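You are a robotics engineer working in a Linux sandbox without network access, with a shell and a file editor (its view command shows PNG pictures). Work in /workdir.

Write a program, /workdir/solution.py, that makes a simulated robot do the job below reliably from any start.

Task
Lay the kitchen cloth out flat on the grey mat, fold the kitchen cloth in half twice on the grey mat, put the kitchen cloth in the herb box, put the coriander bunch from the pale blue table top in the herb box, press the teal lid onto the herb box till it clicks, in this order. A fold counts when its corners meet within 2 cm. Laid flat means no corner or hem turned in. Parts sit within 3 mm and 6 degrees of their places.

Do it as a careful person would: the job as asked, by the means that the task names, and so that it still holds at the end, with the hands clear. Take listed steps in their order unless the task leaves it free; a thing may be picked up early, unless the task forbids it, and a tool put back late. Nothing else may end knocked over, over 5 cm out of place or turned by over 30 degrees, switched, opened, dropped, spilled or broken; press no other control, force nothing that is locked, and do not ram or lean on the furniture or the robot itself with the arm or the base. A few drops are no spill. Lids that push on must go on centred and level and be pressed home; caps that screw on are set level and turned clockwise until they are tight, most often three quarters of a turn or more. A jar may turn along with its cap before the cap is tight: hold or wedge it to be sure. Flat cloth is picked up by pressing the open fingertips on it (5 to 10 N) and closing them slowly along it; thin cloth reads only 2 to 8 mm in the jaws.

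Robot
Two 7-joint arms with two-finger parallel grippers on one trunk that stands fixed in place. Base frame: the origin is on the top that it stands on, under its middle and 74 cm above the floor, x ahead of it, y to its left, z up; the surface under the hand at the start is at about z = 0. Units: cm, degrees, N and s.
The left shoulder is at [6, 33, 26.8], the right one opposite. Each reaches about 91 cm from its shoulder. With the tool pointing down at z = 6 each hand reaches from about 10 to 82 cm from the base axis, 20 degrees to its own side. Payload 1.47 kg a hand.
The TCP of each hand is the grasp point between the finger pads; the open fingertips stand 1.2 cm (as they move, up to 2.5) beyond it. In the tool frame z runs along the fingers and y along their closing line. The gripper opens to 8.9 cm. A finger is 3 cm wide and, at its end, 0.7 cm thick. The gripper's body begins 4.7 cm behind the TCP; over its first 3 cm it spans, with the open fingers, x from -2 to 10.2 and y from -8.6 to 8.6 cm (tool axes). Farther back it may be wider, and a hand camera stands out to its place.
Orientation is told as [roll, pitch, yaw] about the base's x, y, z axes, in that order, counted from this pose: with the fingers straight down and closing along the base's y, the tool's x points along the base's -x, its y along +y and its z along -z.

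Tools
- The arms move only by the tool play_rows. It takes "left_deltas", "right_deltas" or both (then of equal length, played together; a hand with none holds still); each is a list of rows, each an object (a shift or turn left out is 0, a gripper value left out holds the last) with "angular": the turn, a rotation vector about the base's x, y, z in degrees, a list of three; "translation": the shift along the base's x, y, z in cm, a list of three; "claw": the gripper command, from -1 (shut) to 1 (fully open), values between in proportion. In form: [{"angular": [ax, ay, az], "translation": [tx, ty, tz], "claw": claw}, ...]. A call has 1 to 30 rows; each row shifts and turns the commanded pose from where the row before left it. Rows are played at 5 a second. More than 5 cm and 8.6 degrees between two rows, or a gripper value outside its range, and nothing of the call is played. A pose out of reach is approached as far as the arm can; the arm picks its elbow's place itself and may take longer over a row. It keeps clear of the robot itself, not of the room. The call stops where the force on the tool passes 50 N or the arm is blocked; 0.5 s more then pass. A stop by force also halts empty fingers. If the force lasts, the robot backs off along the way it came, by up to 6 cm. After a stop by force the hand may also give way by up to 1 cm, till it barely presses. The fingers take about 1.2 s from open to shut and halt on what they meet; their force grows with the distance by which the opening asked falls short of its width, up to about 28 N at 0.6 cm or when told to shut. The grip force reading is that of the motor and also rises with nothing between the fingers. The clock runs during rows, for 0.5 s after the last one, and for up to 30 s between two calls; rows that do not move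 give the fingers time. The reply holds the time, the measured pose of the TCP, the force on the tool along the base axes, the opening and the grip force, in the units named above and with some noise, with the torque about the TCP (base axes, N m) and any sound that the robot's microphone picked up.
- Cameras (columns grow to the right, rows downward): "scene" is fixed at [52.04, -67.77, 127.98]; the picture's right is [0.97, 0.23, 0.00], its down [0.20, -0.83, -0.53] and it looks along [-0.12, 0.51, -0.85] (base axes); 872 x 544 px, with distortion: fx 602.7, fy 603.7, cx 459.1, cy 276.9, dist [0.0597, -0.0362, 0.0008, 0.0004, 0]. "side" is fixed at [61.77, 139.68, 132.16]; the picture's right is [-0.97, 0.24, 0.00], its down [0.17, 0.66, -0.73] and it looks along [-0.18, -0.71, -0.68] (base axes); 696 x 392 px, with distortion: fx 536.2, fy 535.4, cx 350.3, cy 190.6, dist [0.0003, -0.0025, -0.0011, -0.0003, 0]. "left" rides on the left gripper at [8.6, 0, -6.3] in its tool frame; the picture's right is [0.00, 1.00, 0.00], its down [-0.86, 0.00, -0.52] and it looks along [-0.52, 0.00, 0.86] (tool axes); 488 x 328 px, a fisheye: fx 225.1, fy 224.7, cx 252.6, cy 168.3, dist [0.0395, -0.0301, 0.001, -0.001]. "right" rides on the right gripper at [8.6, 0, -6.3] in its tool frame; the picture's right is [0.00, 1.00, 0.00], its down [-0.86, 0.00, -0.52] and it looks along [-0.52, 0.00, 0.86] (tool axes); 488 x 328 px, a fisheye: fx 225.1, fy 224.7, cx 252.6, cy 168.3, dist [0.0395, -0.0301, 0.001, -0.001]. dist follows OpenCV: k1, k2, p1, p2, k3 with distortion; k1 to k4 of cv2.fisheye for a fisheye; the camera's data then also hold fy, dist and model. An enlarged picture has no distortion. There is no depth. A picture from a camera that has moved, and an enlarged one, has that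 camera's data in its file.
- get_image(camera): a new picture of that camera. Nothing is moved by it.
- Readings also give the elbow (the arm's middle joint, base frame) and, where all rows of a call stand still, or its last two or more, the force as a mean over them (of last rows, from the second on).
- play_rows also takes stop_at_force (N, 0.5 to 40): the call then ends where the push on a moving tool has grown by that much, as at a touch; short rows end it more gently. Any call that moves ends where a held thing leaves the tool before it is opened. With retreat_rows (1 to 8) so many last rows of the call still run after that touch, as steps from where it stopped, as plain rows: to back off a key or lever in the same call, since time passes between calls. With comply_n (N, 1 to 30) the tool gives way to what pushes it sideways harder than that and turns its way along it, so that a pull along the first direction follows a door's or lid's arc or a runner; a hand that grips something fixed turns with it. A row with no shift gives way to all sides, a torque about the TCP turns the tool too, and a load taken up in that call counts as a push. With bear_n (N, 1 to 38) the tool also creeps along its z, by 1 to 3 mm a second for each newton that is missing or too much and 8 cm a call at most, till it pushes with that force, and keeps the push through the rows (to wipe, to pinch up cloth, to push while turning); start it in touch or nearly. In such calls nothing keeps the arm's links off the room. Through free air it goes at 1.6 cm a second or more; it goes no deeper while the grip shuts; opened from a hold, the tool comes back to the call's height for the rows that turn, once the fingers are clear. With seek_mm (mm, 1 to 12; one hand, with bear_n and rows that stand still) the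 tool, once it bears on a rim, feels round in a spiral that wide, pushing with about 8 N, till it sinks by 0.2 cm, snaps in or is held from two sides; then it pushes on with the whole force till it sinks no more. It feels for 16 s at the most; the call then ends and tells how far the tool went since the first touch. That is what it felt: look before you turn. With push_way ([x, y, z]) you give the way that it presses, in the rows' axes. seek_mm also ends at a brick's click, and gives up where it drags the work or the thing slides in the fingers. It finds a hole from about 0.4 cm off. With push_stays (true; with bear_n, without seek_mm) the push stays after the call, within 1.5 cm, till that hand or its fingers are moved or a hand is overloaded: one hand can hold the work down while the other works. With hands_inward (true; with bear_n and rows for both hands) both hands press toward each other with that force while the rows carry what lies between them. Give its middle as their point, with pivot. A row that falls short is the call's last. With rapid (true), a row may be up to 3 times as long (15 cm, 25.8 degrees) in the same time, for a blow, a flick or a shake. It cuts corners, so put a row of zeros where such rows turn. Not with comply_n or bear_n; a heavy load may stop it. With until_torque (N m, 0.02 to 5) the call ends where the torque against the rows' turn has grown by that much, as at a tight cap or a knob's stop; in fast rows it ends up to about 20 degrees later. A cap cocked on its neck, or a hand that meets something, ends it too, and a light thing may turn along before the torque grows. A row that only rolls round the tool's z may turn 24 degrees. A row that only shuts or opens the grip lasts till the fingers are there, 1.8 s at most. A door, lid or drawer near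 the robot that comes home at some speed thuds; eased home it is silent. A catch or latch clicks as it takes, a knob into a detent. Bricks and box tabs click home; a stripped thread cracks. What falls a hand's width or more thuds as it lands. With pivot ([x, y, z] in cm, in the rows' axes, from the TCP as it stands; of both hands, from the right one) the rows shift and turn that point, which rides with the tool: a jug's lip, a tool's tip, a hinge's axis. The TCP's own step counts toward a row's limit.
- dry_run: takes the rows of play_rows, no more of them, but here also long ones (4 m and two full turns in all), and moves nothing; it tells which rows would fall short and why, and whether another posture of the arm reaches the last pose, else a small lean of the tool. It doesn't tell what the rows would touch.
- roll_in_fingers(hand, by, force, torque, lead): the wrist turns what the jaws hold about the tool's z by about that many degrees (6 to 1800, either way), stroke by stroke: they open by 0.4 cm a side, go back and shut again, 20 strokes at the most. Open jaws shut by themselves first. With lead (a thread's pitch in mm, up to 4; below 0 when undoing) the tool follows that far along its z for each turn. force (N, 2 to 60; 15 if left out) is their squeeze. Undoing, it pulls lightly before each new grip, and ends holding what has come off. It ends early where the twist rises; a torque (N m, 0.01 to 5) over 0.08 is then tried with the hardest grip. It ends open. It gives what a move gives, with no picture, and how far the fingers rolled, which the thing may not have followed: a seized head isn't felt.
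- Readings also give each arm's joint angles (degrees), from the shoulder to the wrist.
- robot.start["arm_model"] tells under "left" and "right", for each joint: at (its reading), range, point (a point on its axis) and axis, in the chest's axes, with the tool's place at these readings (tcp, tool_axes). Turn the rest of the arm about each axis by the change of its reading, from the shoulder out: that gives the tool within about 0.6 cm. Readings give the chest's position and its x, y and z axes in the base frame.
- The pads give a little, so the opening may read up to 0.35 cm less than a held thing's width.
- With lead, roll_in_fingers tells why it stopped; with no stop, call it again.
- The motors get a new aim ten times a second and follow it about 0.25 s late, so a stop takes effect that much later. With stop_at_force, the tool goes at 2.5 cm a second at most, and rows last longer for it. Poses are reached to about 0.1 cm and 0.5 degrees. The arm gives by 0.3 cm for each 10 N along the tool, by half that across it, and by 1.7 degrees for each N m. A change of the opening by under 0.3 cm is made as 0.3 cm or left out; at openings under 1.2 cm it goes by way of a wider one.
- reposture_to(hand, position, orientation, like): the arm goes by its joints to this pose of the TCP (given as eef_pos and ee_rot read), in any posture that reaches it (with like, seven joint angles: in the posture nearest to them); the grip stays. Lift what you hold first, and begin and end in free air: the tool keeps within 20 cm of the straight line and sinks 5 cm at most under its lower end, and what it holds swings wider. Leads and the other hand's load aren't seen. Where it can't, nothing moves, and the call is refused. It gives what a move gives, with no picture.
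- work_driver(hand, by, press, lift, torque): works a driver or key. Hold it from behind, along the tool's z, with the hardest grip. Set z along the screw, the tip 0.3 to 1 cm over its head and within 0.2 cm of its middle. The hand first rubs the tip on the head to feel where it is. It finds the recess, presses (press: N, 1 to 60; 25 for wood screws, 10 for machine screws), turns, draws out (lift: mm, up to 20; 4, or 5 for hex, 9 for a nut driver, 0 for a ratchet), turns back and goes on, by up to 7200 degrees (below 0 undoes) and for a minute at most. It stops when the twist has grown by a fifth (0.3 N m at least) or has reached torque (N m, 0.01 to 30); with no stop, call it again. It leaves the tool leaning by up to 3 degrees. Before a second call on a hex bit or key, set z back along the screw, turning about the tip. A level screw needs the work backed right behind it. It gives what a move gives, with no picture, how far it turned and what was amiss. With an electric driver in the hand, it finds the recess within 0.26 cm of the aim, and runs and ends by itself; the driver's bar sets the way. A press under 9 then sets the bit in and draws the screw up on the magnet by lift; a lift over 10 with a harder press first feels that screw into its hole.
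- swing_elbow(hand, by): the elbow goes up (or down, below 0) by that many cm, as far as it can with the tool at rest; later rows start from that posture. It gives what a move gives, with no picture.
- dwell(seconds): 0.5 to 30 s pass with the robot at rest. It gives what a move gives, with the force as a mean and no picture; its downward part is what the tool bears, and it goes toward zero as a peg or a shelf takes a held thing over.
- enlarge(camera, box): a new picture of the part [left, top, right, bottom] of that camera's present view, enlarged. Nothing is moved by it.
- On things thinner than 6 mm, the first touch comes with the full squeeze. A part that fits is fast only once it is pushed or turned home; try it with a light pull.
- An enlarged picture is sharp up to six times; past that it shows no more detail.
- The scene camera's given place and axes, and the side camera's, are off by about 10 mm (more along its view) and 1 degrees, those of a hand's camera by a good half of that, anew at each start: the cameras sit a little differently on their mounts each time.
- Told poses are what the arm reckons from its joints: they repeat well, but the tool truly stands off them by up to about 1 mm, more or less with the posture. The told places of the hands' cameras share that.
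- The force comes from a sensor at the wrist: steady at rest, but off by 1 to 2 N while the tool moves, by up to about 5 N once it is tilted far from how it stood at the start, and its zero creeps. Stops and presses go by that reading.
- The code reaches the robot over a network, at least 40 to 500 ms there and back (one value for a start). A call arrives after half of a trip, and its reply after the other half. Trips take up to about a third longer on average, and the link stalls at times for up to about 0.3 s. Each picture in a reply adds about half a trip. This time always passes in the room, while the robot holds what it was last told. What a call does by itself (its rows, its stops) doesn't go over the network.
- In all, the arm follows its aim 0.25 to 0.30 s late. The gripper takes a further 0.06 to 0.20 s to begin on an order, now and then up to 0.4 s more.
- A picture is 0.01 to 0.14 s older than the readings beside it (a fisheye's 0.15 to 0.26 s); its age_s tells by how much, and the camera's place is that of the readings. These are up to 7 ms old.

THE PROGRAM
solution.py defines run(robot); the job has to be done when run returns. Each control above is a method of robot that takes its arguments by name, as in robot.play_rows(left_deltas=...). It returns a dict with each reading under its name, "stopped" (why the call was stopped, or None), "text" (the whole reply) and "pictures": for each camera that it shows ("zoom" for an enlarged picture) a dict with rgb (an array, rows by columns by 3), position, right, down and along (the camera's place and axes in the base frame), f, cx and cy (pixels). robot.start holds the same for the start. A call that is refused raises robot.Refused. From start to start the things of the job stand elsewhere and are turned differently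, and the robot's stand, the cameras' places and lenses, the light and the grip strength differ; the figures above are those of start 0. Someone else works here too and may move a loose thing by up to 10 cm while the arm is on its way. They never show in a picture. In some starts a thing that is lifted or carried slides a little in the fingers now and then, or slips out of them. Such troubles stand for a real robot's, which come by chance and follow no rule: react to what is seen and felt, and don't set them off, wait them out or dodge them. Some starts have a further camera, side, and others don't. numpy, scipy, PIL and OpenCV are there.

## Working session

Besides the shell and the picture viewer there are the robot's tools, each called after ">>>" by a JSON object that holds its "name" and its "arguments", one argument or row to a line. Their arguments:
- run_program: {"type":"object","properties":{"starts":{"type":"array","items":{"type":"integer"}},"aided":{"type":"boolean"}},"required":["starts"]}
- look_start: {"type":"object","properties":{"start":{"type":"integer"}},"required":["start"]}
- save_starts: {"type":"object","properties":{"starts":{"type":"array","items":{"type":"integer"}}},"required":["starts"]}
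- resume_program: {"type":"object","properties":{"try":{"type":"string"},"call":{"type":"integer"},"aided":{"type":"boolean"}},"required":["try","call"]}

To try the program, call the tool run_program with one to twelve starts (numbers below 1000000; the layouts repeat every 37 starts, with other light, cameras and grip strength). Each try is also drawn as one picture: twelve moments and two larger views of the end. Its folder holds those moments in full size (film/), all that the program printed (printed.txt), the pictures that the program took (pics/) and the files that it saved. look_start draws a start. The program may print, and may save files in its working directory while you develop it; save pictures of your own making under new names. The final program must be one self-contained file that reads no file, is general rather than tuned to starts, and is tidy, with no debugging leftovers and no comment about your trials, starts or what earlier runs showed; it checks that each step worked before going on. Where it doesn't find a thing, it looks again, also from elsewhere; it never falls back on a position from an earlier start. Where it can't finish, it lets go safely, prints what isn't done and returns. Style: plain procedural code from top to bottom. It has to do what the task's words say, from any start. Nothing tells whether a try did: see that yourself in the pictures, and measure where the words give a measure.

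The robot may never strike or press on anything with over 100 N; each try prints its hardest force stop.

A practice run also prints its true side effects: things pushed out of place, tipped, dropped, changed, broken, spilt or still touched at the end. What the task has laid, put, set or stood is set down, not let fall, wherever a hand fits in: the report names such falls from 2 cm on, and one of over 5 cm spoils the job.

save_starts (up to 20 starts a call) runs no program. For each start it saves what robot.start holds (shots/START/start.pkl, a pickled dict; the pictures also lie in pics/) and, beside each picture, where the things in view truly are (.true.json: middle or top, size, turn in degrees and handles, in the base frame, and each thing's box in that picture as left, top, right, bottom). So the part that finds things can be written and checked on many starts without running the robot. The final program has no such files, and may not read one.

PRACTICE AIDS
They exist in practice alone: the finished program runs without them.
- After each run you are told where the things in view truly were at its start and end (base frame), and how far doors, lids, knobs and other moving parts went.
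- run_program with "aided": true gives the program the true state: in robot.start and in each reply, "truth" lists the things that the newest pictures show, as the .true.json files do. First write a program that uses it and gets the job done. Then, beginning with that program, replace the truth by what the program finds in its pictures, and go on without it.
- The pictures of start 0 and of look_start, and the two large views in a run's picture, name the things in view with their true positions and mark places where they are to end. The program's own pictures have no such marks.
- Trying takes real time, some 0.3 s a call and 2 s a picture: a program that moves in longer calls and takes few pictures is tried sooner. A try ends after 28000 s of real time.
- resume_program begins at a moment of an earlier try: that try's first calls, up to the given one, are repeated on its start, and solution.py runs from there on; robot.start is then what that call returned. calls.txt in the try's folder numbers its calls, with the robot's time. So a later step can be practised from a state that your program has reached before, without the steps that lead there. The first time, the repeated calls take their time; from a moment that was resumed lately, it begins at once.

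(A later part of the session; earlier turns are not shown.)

```bash
cd /workdir/runs; for d in 01[1-9]* 02* 03[0-2]*; do echo "== $d $(grep -hE '^(scoop|pinch)' $d/log.txt | cut -c1-22 | tr '\n' ' ')"; cut -c1-170 $d/printed.txt | grep -v Traceback | grep -v '^  ' | tail -2; done 2>/dev/null | head -90
```

```text
== 011_start2 
C 1 1.5 2.0 t11 4 [0.0, 0.0] w 1.7 1.6 [-0.8, 0.0] 0.32 0.32 3.8 [[29.0, 6.7, 0.5], [42.9, 2.6, 0.4], [56.8, 16.5, 0.2], [47.7, 9.9, 0.7]]
D -1 2.0 2.0 t5 4 [0.0, 0.0] w 0.9 0.5 [-0.3, -0.5] 0.32 0.32 3.8 [[29.0, 6.7, 0.5], [42.9, 2.6, 0.4], [56.8, 16.5, 0.2], [47.7, 9.9, 0.7]]
== 012_start2 
laid [0.0] 0.41 4.4 [[24.2, 4.2, 1.1], [19.1, 6.0, 0.4], [15.2, 31.8, 0.4], [23.2, 33.9, 0.7]]
f2 0.41 4.4 [[24.2, 4.2, 1.1], [19.1, 6.0, 0.4], [15.2, 31.8, 0.4], [23.2, 33.9, 0.7]]
== 013_start2 
laid [0.88] 0.29 5.4 [[39.7, 20.1, 0.4], [52.1, 14.3, 0.4], [50.4, 25.1, 0.4], [44.5, 21.8, 0.4]]
f2 0.3 5.3 [[39.5, 20.0, 0.4], [52.2, 14.2, 0.4], [50.4, 25.1, 0.4], [44.5, 21.8, 0.4]]
== 014_start2 
f2 0.28 4.2 [[30.1, 2.9, 0.4], [46.2, 19.8, 1.2], [32.9, -1.0, 0.4], [36.6, 12.6, 2.9]]
[23.4, 14.3, 11.9, 24.7]
== 015_start2 
f2 0.32 3.4 [[28.8, 3.9, 0.4], [24.3, 3.9, 0.7], [24.4, -1.3, 0.4], [28.4, 1.5, 2.3]]
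[4.5, 5.2, 3.1, 5.2]
== 016_start2 
f2 0.17 4.7 [[28.0, 3.9, 0.4], [27.2, 2.7, 1.6], [32.9, 6.0, 3.6], [32.0, 7.4, 1.9]]
[1.9, 2.4, 5.5, 6.9]
== 017_start2 scoop [0.29, 0.24] [[3 scoop [0.29, 0.29] [[4 scoop [0.48] [[46.6, 3 
f2 0.19 5.9 [[46.8, 3.2, 1.7], [43.6, 5.0, 0.8], [44.3, 7.1, 5.9], [51.5, 9.5, 2.9]]
[3.8, 8.2, 8.0, 5.6]
== 018_start2 scoop [0.19, 0.08] [[2 
missed [0.19, 0.08]
core.Trouble: missed
== 019_start2 
wiped 0.38 4.0 [[50.4, 4.5, 0.7], [37.9, 0.5, 1.3], [37.1, 22.7, 2.2], [29.9, 15.9, 0.5]]
flat 0.41 3.9 [[54.9, 3.9, 2.5], [37.8, 0.6, 1.4], [37.1, 22.7, 2.2], [29.8, 15.9, 0.5]]
== 020_start2 
open 0.34 4.8 [[48.3, 24.3, 0.5], [49.4, 25.9, 0.7], [50.3, 33.4, 1.7], [28.1, 32.4, 0.8]]
flat 0.34 4.8 [[48.3, 24.3, 0.5], [49.4, 25.9, 0.7], [50.3, 33.4, 1.7], [28.1, 32.4, 0.8]]
== 021_start2 
2 15 6 3 F 8.5 15.1 z 3.00 3.17 t 1.2 3.1 w 0.13 0.08 2.8
end 0.9 2.8 [[27.3, 4.1, 0.4], [49.9, 2.5, 0.6], [52.3, 34.2, 0.4], [30.2, 34.5, 0.4]]
== 022_start2 
w2 0.87 2.0 [[33.4, -0.6, 0.4], [57.5, -6.0, 0.3], [60.5, 25.6, 0.1], [36.3, 25.1, 0.4]]
b 0.87 1.9 [[33.4, -0.9, 0.4], [57.5, -6.0, 0.3], [60.5, 25.6, 0.1], [36.3, 25.1, 0.4]]
== 023_start2 pinch [0.24, 0.24] [[2 
f1 0.5 1.7 [[36.3, 2.7, 0.6], [37.2, 3.7, 1.3], [36.1, 34.9, 1.3], [36.4, 33.6, 1.0]]
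[1.5, 1.4, 30.9, 31.2]
== 024_start2 pinch [0.24, 0.24] [[2 
f1 0.51 1.8 [[42.5, 2.9, 1.3], [42.8, 3.4, 1.1], [41.3, 35.1, 0.4], [41.2, 33.8, 1.0]]
[0.6, 1.4, 30.9, 31.7]
== 025_start2 pinch [0.83, 0.96] [[4 
f2 0.26 2.6 [[37.1, 15.0, 0.4], [37.8, 15.2, 0.4], [35.9, 23.7, 0.4], [35.2, 23.9, 0.9]]
[0.7, 0.9, 9.1, 8.7] (np.float64(9.1), np.float64(9.1))
== 026_start2 pinch [0.29] [[42.4, 4 
f2 0.29 4.5 [[42.5, 4.6, 1.2], [42.7, 5.1, 1.0], [41.2, 4.9, 2.9], [40.6, 19.9, 0.8]]
[0.6, 15.2, 15.4, 2.4] (np.float64(15.4), np.float64(15.4))
== 027_start2 pinch [0.29] [[42.5, 2 
f2 0.3 4.7 [[42.5, 2.9, 1.3], [42.8, 3.4, 1.1], [40.7, 4.1, 2.5], [41.2, 18.2, 1.9]]
[0.6, 14.1, 15.4, 2.6] (np.float64(15.4), np.float64(15.4))
== 028_start2 
core.Trouble: close
== 029_start2 pinch [0.83] [[40.8, 3 
f2 0.28 2.4 [[41.2, 12.7, 0.9], [42.1, 13.6, 0.8], [42.3, 15.3, 0.6], [41.4, 16.1, 0.8]]
[1.3, 1.2, 3.4, 1.7] 3.4 3.4
== 030_start2 pinch [0.8] [[42.5, 2. 
f2 0.33 3.1 [[42.5, 2.9, 1.3], [42.8, 3.4, 1.1], [40.6, 3.8, 1.9], [43.2, 21.9, 0.5]]
[0.6, 18.3, 19.0, 2.4] 19.0 19.0
== 031_start0 
TROUBLE the cloth does not come to lie flat
25 p1 37 p2 41 p2 41 p2 41 p2 39 p1 33 p2 33 p2 36 p2 37 p2 37 p2 57 p2 56 p2 48 p2 t 456.4 calls 205
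== 031_start1 
TROUBLE the cloth does not come to lie flat
25 p1 29 p2 38 p2 MISS LOST 38 p2 MISS LOST 38 p2 39 p1 MISS 38 p2 53 p2 MISS LOST 52 p2 MISS LOST 53 p2 LOST 42 p1 32 p2 39 p2 48 p2 MISS LOST t 402.9 calls 175
== 031_start15 
FLAT 0.91 2.1
30 p1 32 p1 30 p1 49 p2 99 p2 LOST 75 p2 63 p2 97 p2 106 t 274.0 calls 117
== 031_start16 
TROUBLE the cloth does not come to lie flat
12 p1 MISS 24 p1 24 p1 23 p1 MISS 25 p1 MISS 24 p1 MISS 24 p1 23 p1 MISS 24 p1 23 p1 23 p1 24 p1 23 p1 24 p1 t 275.3 calls 193
== 031_start2 
TROUBLE the cloth does not come to lie flat
27 p1 34 p2 LOST 23 p1 29 p1 31 p2 52 p2 MISS LOST 51 p2 70 p2 54 p2 76 p2 54 p2 54 p2 71 p1 70 p2 t 436.7 calls 196
== 031_start3 
TROUBLE the cloth does not come to lie flat
27 p1 32 p2 LOST 25 p1 36 p2 40 p2 39 p2 36 p2 36 p1 31 p1 46 p2 69 p2 MISS LOST 70 p2 LOST 52 p2 52 p1 t 501.4 calls 182
== 032_start2 
0.35 (0.24, 8.3) 0.24 None 7.4
w0.35 0.69 3.7 [[25.8, 10.8, 0.4], [50.2, 8.3, 0.8], [49.6, 34.4, 0.4], [32.0, 30.9, 0.4]]
```

```bash
cd /workdir; ls dev; wc -l dev/*.py; cat dev/core.py
```

```text
__pycache__
air0.py
cal
cloth.py
core.py
dbg.py
drive.py
exp.py
feas.py
kin.py
last.py
lib0.py
ls.py
mats.pkl
mont.py
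old_cloth.py
old_core.py
shapes.py
show.py
study.py
tipsdbg.py
x0.py
x1.py
zoomc.py
    35 dev/air0.py
   468 dev/cloth.py
   436 dev/core.py
    70 dev/dbg.py
    44 dev/drive.py
    64 dev/exp.py
    16 dev/feas.py
    34 dev/kin.py
     4 dev/last.py
    74 dev/lib0.py
     7 dev/ls.py
    10 dev/mont.py
   295 dev/old_cloth.py
   422 dev/old_core.py
    13 dev/shapes.py
    22 dev/show.py
    53 dev/study.py
    27 dev/tipsdbg.py
    44 dev/x0.py
    28 dev/x1.py
    13 dev/zoomc.py
  2179 total
import cv2
import numpy as np
from scipy import ndimage, optimize
from scipy.spatial.transform import Rotation

HANDS = ("left", "right")
DOWN = np.diag([-1.0, 1.0, -1.0])
WRIST = 24.7
FULL_WIDTH = 8.9
HAND_BALLS = np.array([[0, 0, 0.5, 2.8], [0, 3, -6, 4.0], [0, -3, -6, 4.0], [8.6, 0, -6.3, 2.8], [-0.5, 0, -12, 5.5],
                       [0, 0, -19, 5.0], [0, 0, -25, 5.5]])
STILL = {"translation": [0.0, 0.0, 0.0]}
now = {}


class Trouble(Exception):
    pass


def unit(v):
    v = np.asarray(v, float)
    return v / max(np.linalg.norm(v), 1e-9)


def heading(v):
    return np.degrees(np.arctan2(v[1], v[0]))


def towards(angle):
    return np.array([np.cos(np.radians(angle)), np.sin(np.radians(angle))])


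def wrap(angle, period=360.0):
    return (angle + period / 2) % period - period / 2


def axes_of(pose):
    lean = Rotation.from_rotvec([pose[5], -pose[4], 0], degrees=True)
    return (lean * Rotation.from_euler("z", pose[3], degrees=True)).as_matrix() @ DOWN


def shoulder(hand):
    return np.add(now["model"][hand]["point"][0], now["reading"]["chest position"])


def bearing(hand, xy):
    return heading(np.asarray(xy[:2]) - shoulder(hand)[:2])


def pose_of(hand):
    reading = now["reading"]
    place = np.array(reading[hand + "_eef_pos"], float)
    turn = Rotation.from_euler("xyz", reading[hand + "_ee_rot"], degrees=True)
    fingers = turn.apply([0, 0, -1.0])
    lean = unit(fingers[:2]) * np.degrees(np.arccos(np.clip(-fingers[2], -1, 1)))
    rest = Rotation.from_rotvec([lean[1], -lean[0], 0], degrees=True).inv() * turn
    yaw = heading(rest.apply([1.0, 0, 0]))
    wrist = reading[hand + "_joint angles"][6] * np.sign(now["model"][hand]["axis"][6][2])
    guess = bearing(hand, place) + wrist - 180
    return np.r_[place, guess + wrap(yaw - guess), lean]


def span(hand, pose):
    fingers = axes_of(pose)[:, 2]
    arm = pose[:3] - WRIST * fingers - shoulder(hand)
    return np.linalg.norm(arm - 7.6 * unit(arm - fingers * (arm @ fingers)))


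def aim(hand, xy, z, yaw, lean=(0, 0), period=360.0):
    middle = bearing(hand, xy) - 180
    pose = np.r_[xy[0], xy[1], z, middle + wrap(yaw - middle, period), lean]
    outward = towards(bearing(hand, xy))
    for _ in range(45):
        length = span(hand, pose)
        if 16.5 < length < 61:
            break
        pose[4:] += outward if length >= 61 else -outward
    return pose


def arm_balls(hand, pose):
    """Balls (x, y, z, radius) that cover the hand and the forearm, with the elbow up."""
    axes, base = axes_of(pose), shoulder(hand)
    arm = pose[:3] - WRIST * axes[:, 2] - base
    wrist = arm - 7.6 * unit(arm - axes[:, 2] * (arm @ axes[:, 2]))
    length = np.linalg.norm(wrist)
    along = np.clip((length ** 2 + 29.8 ** 2 - 35.1 ** 2) / (2 * length), -29.8, 29.8)
    elbow = unit(wrist) * along + unit([0, 0, 1] - unit(wrist) * unit(wrist)[2]) * np.sqrt(29.8 ** 2 - along ** 2)
    forearm = np.c_[base + np.linspace(wrist, elbow, 5), np.full(5, 6.5)]
    return np.vstack([np.c_[pose[:3] + HAND_BALLS[:, :3] @ axes.T, HAND_BALLS[:, 3]], forearm])


def gap_between(first, second):
    return np.min(np.linalg.norm(first[:, None, :3] - second[None, :, :3], axis=2) - first[:, 3:] - second[:, 3])


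def clearance(left_poses, right_poses):
    return min(gap_between(arm_balls("left", left), arm_balls("right", right))
               for left, right in zip(left_poses, right_poses))


def strain(hand, pose):
    """How awkward a pose is: 0 for an easy one, 1 and more for one to avoid."""
    twist = max(0, abs(pose[3] - bearing(hand, pose) + 180) - 100) / 35
    return twist ** 2 + np.abs(axes_of(pose)[2, :2]) @ [1.5, 5]


def raised(pose, z):
    return np.r_[pose[:2], z, pose[3:]]


def claw_for(width):
    return float(np.clip(2 * width / FULL_WIDTH - 1, -1, 1))


def play(rows, **options):
    count = len(next(iter(rows.values())))
    for first in range(0, count, 30):
        part = {hand + "_deltas": steps[first:first + 30] for hand, steps in rows.items()}
        now["reading"] = now["robot"].play_rows(**part, **options)
        if now["reading"]["stopped"]:
            break
    return now["reading"]["stopped"]


def move(paths, speed=24.0, widths=None, **options):
    """Take the hands through their lists of poses in step."""
    paths = {hand: np.vstack([pose_of(hand), path]) for hand, path in paths.items()}
    legs = np.array([np.diff(path, axis=0) for path in paths.values()])
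    turn = np.abs(legs[:, :, 3]) + np.linalg.norm(legs[:, :, 4:], axis=2)
    cost = np.maximum(np.linalg.norm(legs[:, :, :3], axis=2) * 5 / speed, turn / 8.3).max(axis=0)
    marks = np.r_[0, np.cumsum(cost + 1e-6)]
    ticks = np.linspace(0, marks[-1], int(np.ceil(marks[-1])) + 1)
    poses = {hand: np.stack([np.interp(ticks, marks, column) for column in path.T], axis=1)
             for hand, path in paths.items()}
    both = [poses.get(hand, [pose_of(hand)] * len(ticks)) for hand in HANDS]
    if clearance(*both) < min(0, clearance(both[0][:1], both[1][:1])) - 0.5:
        raise Trouble("the arms are in each other's way")
    rows = {hand: [] for hand in paths}
    for hand in paths:
        for before, after in zip(poses[hand], poses[hand][1:]):
            turn = Rotation.from_matrix(axes_of(after) @ axes_of(before).T).as_rotvec(degrees=True)
            row = {"translation": (after[:3] - before[:3]).tolist(), "angular": turn.tolist()}
            if widths and hand in widths:
                row["claw"] = claw_for(widths[hand])
            rows[hand].append(row)
    stopped = play(rows, **options)
    if stopped and not options and not ("left the tool" in stopped and min(map(width_of, paths)) > 3.5):
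        raise Trouble(stopped)


def travel(goals, height=14.0, width=None):
    """Go up to a safe height, across, and down to the goal of each hand."""
    paths = {}
    for hand, goal in goals.items():
        here = pose_of(hand)
        start = here if here[2] > height else aim(hand, here, height, here[3], here[4:])
        end = goal if goal[2] > height else aim(hand, goal, height, goal[3], goal[4:])
        paths[hand] = [start, *way_round(hand, start, end), goal]
    move(paths, widths=None if width is None else dict.fromkeys(goals, width))


def way_round(hand, start, end):
    """Poses from start to end that keep their distance from the hand's own shoulder."""
    base = shoulder(hand)[:2]
    least = min(24.0, *(np.linalg.norm(pose[:2] - base) for pose in (start, end)))
    poses = np.linspace(start, end, 7)[1:]
    for pose in poses:
        pose[:2] = base + unit(pose[:2] - base) * max(least, np.linalg.norm(pose[:2] - base))
    return poses


def set_jaws(hands, width):
    play({hand: [{"claw": claw_for(width)}] for hand in hands})


def rest(seconds):
    now["reading"] = now["robot"].dwell(seconds=seconds)


def backed(pose, distance):
    return np.r_[pose[:3] - distance * axes_of(pose)[:, 2], pose[3:]]


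def width_of(hand):
    return now["reading"][hand + "_width"]


def force_on(hand):
    return np.array(now["reading"][hand + "_wrist_force"])


def joints_for(hand, pose):
    model = now["model"][hand]
    side = np.sign(model["axis"][0][2])
    angle = bearing(hand, pose)
    return [side * angle, 0, 0, 100, 0, 90, side * (angle - pose[3] - 180)]


def settle_posture(hand, pose):
    angles = Rotation.from_matrix(axes_of(pose) @ DOWN).as_euler("xyz", degrees=True)
    now["reading"] = now["robot"].reposture_to(hand=hand, position=pose[:3].tolist(), orientation=angles.tolist(),
                                               like=[float(a) for a in joints_for(hand, pose)])


def project(picture, points):
    rays = np.asarray(points, float) - picture["position"]
    x, y, z = (rays @ picture[axis] for axis in ("right", "down", "along"))
    if picture.get("model") == "fisheye":
        radius = np.maximum(np.hypot(x, y), 1e-9)
        angle = np.arctan2(radius, z)
        scale = angle * np.polyval([*picture["dist"][3::-1], 1], angle ** 2) / radius
        scale = np.where(angle < 1.15, scale, 1e3)
        u, v = x * scale, y * scale
    else:
        z = np.maximum(z, 1e-3)
        u, v = x / z, y / z
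        if picture.get("model") == "radial":
            k1, k2, p1, p2, k3 = picture["dist"]
            r2 = np.minimum(u * u + v * v, 2)
            gain = np.polyval([k3, k2, k1, 1], r2)
            u, v = u * gain + 2 * p1 * u * v + p2 * (r2 + 2 * u * u), v * gain + p1 * (r2 + 2 * v * v) + 2 * p2 * u * v
    return np.stack([picture["f"] * u + picture["cx"], picture.get("fy", picture["f"]) * v + picture["cy"]], axis=-1)


def snap(camera):
    return now["robot"].get_image(camera=camera)["pictures"][camera]


CAMERA_IN_TOOL = np.array([8.6, 0.0, -6.3])
MAT_SIZE = (39.0, 35.0)
MAT_Z = 0.3


def corrected(picture, error=None):
    error = now["camera_error"][picture["hand"]] if error is None else error
    axes = np.stack([picture["right"], picture["down"], picture["along"]], axis=1)
    turned = axes @ Rotation.from_rotvec(error[3:], degrees=True).as_matrix()
    return dict(picture, position=picture["position"] + axes @ error[:3],
                right=turned[:, 0], down=turned[:, 1], along=turned[:, 2])


def sample(picture, points):
    """Colours at world points, and which of those points the picture shows."""
    pixels = project(picture, points).astype(np.float32)
    u, v = pixels[..., 0], pixels[..., 1]
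    height, width = picture["rgb"].shape[:2]
    colours = cv2.remap(picture["rgb"].astype(np.float32), u, v, cv2.INTER_LINEAR, borderMode=cv2.BORDER_REPLICATE)
    rays = np.asarray(points, float) - picture["position"]
    side, low, deep = (rays @ picture[axis] for axis in ("right", "down", "along"))
    fingers = (low > 0.17 * deep) & (np.abs(side) > 0.3 * deep) | (low > 0.62 * deep)
    return colours, (u > 1) & (u < width - 2) & (v > 1) & (v < height - 2) & ~fingers


def plane_view(picture, centre, half, step, origin, axes):
    """The picture laid out on a square of a plane; rows run along the plane's first axis and columns along its second."""
    ticks = np.arange(-half, half + step / 2, step)
    xy = np.stack(np.meshgrid(centre[0] + ticks, centre[1] + ticks, indexing="ij"), axis=-1)
    colours, seen = sample(picture, origin + xy @ axes)
    return {"rgb": colours, "seen": seen, "xy": xy, "step": step, "picture": picture}


def top_view(picture, centre, half, z, step):
    return plane_view(picture, centre, half, step, np.array([0, 0, z]), np.eye(3)[:2])


def tones(rgb):
    """Log brightness, red over blue, and red over green."""
    logs = np.log(rgb + 8.0)
    return logs.mean(axis=-1), logs[..., 0] - logs[..., 2], logs[..., 0] - logs[..., 1]


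def frame_of(angle):
    return np.array([towards(angle), towards(angle + 90)])


def side_points(size, margin, spacing):
    """Points along the sides of a centred rectangle, their outward normals and the numbers of their sides."""
    points, normals, sides = [], [], []
    for side, normal in enumerate(np.array([[1.0, 0], [0, 1], [-1, 0], [0, -1]])):
        reach = size[1 - side % 2] / 2 - margin
        for along in np.arange(-reach, reach + 1e-6, spacing):
            points.append(normal * size[side % 2] / 2 + along * np.abs(normal[::-1]))
            normals.append(normal)
            sides.append(side)
    return np.array(points), np.array(normals), np.array(sides)


def match_rectangle(view, field, size, gap):
    """The centre, turn and score of the rectangle across whose sides the field falls most evenly."""
    step, best = view["step"], (None, 0.0, -np.inf)
    points, normals, sides = side_points(size, 1.5, 1.5)
    pad = int(np.hypot(*size) / 2 / step + gap / step + 2)
    padded = np.pad(np.where(view["seen"], field, np.nan), pad, constant_values=np.nan).astype(np.float32)
    count = field.shape[0]
    for angle in range(0, 180, 3):
        totals = np.zeros((4, count, count), np.float32)
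        inner = np.round((points - gap * normals) @ frame_of(angle) / step).astype(int) + pad
        outer = np.round((points + gap * normals) @ frame_of(angle) / step).astype(int) + pad
        for (a, b), (c, d), side in zip(inner, outer, sides):
            drop = padded[a:a + count, b:b + count] - padded[c:c + count, d:d + count]
            totals[side] += np.nan_to_num(np.clip(drop, -1, 1)) / np.sum(sides == side)
        score = (totals.mean(axis=0) + totals.min(axis=0)) / 2
        index = np.unravel_index(np.argmax(score), score.shape)
        if score[index] > best[2]:
            best = (view["xy"][index], float(angle), float(score[index]))
    return best


def edge_points(picture, field_of, centre, angle, size, z, reach, least):
    """World points at which the field falls most steeply across the sides of a rectangle, with their sides."""
    points, normals, sides = side_points(size, 2.5, 0.5)
    offsets = np.arange(-reach, reach + 0.01, 0.05)
    lines = centre + (points[:, None] + offsets[None, :, None] * normals[:, None]) @ frame_of(angle)
    colours, seen = sample(picture, np.dstack([lines, np.full(lines.shape[:2], z)]))
    field = ndimage.gaussian_filter1d(field_of(colours), 1.0, axis=0)
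    fall = -ndimage.gaussian_filter1d(field, 4.0, axis=1, order=1) * 10
    peak = fall.argmax(axis=1)
    rows = np.arange(len(peak))
    good = seen.all(axis=1) & (fall[rows, peak] > least) & (peak > 2) & (peak < len(offsets) - 3)
    return np.c_[lines[rows, peak], np.full(len(rows), z)][good], sides[good]


def side_misfit(points, sides, centre, angle, size):
    local = (points[:, :2] - centre) @ frame_of(angle).T
    return local[np.arange(len(sides)), sides % 2] * np.where(sides < 2, 1, -1) - np.asarray(size)[sides % 2] / 2


def softened(misfit, slack):
    """Misfits with the large ones played down, for a fit that stray points do not pull off."""
    return np.sign(misfit) * slack * np.sqrt(np.log1p((misfit / slack) ** 2))


def to_plane(picture, rays, z):
    """Where rays, given in the camera's own axes, meet the plane at height z."""
    ways = rays @ np.stack([picture["right"], picture["down"], picture["along"]])
    return picture["position"] + ways * ((z - picture["position"][2]) / ways[:, 2:])


def rays_to(picture, points):
    return (points - picture["position"]) @ np.stack([picture["right"], picture["down"], picture["along"]], axis=1)


def mat_field(rgb):
    """High on the dark grey of the mat and low on the pale blue around it."""
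    light, warm, _ = tones(rgb)
    return (np.clip(warm, -0.5, 0.4) - light) / 0.25


def spot_mat(picture):
    view = top_view(picture, picture["position"], 60, MAT_Z, 0.8)
    field = cv2.GaussianBlur(mat_field(view["rgb"]), (0, 0), 0.6)
    return match_rectangle(view, field, MAT_SIZE, 1.3)


def calibrate(pictures, centre, angle):
    """Fit the mat's rectangle and the mounting errors of both hand cameras to the mat's edges in several views."""
    spread = np.tile([0.4, 0.4, 0.4, 0.5, 0.5, 0.5], 2)
    values = np.r_[centre, angle, MAT_SIZE, np.zeros(12)]

    def camera(picture, values):
        return corrected(picture, values[5:].reshape(2, 6)[HANDS.index(picture["hand"])])

    def misfit(values, edges, slack):
        off = np.concatenate([side_misfit(to_plane(camera(picture, values), rays, MAT_Z), sides, values[:2], values[2],
                                          values[3:5]) for picture, rays, sides in edges])
        return np.r_[softened(off, slack), 0.3 * values[5:] / spread, values[3:5] - MAT_SIZE]

    for reach, slack in ((3.0, 0.5), (1.4, 0.15), (0.8, 0.08)):
        edges = []
        for picture in pictures:
            view = camera(picture, values)
            points, sides = edge_points(view, mat_field, values[:2], values[2], values[3:5], MAT_Z, reach, 0.3)
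            edges.append((picture, rays_to(view, points), sides))
        fit = optimize.least_squares(misfit, values, args=(edges, slack), x_scale="jac")
        values = fit.x
    now["camera_error"] = dict(zip(HANDS, values[5:].reshape(2, 6)))
    return {"centre": values[:2], "angle": values[2], "size": values[3:5], "misfit": np.median(np.abs(fit.fun))}


def view_pose(hand, xy, height, yaw=180.0, lean=15.0):
    """A pose of the hand, as near as the arm gets, with its camera at this height over the place."""
    tilt = -lean * towards(yaw)
    offset = axes_of(np.r_[0, 0, 0, yaw, tilt]) @ CAMERA_IN_TOOL
    place = np.asarray(xy[:2]) - offset[:2]
    radius = np.linalg.norm(place - shoulder(hand)[:2])
    place = place + towards(bearing(hand, place)) * (np.clip(radius, 21, 68) - radius)
    return aim(hand, place, height - offset[2], yaw, tilt)


def shoot(hand, centre=None, half=None, z=0.0):
    """A picture from the hand's camera: all of its view, or enlarged on a square of the table."""
    if centre is None:
        return dict(snap(hand), hand=hand)
    pose = pose_of(hand)
    axes = axes_of(pose)
    lens = dict(now["lenses"][hand], position=pose[:3] + axes @ CAMERA_IN_TOOL, right=axes[:, 1],
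                down=axes @ [-0.856, 0, -0.516], along=axes @ [-0.516, 0, 0.856])
    ring = [[*(np.asarray(centre[:2]) + 1.05 * half * towards(angle)), z] for angle in range(0, 360, 15)]
    pixels = np.clip(project(lens, ring), 0, lens["rgb"].shape[1::-1])
    box = [int(v) for v in (*pixels.min(axis=0), *pixels.max(axis=0))]
    return dict(now["robot"].enlarge(camera=hand, box=box)["pictures"]["zoom"], hand=hand)


def park_pose(hand):
    """A place for the idle hand, high beside the mat."""
    middle = now["mat"]["centre"][1]
    return aim(hand, [36, max(middle + 36, 42) if hand == "left" else min(middle - 36, -10)], 33, -180)


def other(hand):
    return HANDS[1 - HANDS.index(hand)]


def look(hand, centre, half, z=MAT_Z, height=38.0, yaw=180.0):
    """Park the other hand, bring this one over the place and take an enlarged picture of it."""
    travel({hand: view_pose(hand, centre, height, yaw), other(hand): park_pose(other(hand))})
    return shoot(hand, centre, half, z)


def survey():
    """Bring both arms into a posture with the elbows up, find the mat and true up the hand cameras on its edges."""
    pictures = []
    for hand, y in (("left", 42), ("right", -10)):
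        settle_posture(hand, aim(hand, [40, y], 45, -180, (20, 0)))
    for hand in HANDS:
        pictures.append(shoot(hand))
    centre, angle, score = max(map(spot_mat, pictures), key=lambda found: found[2])
    now["mat"] = {"centre": centre}
    views = []
    for hand in HANDS:
        middle = bearing(hand, centre) - 180
        for turn, height in ((-100, 36), (0, 38), (100, 32)):
            views.append(look(hand, centre, 28, height=height, yaw=middle + turn))
    now["mat"] = calibrate(pictures + views, centre, angle)
    return pictures
```

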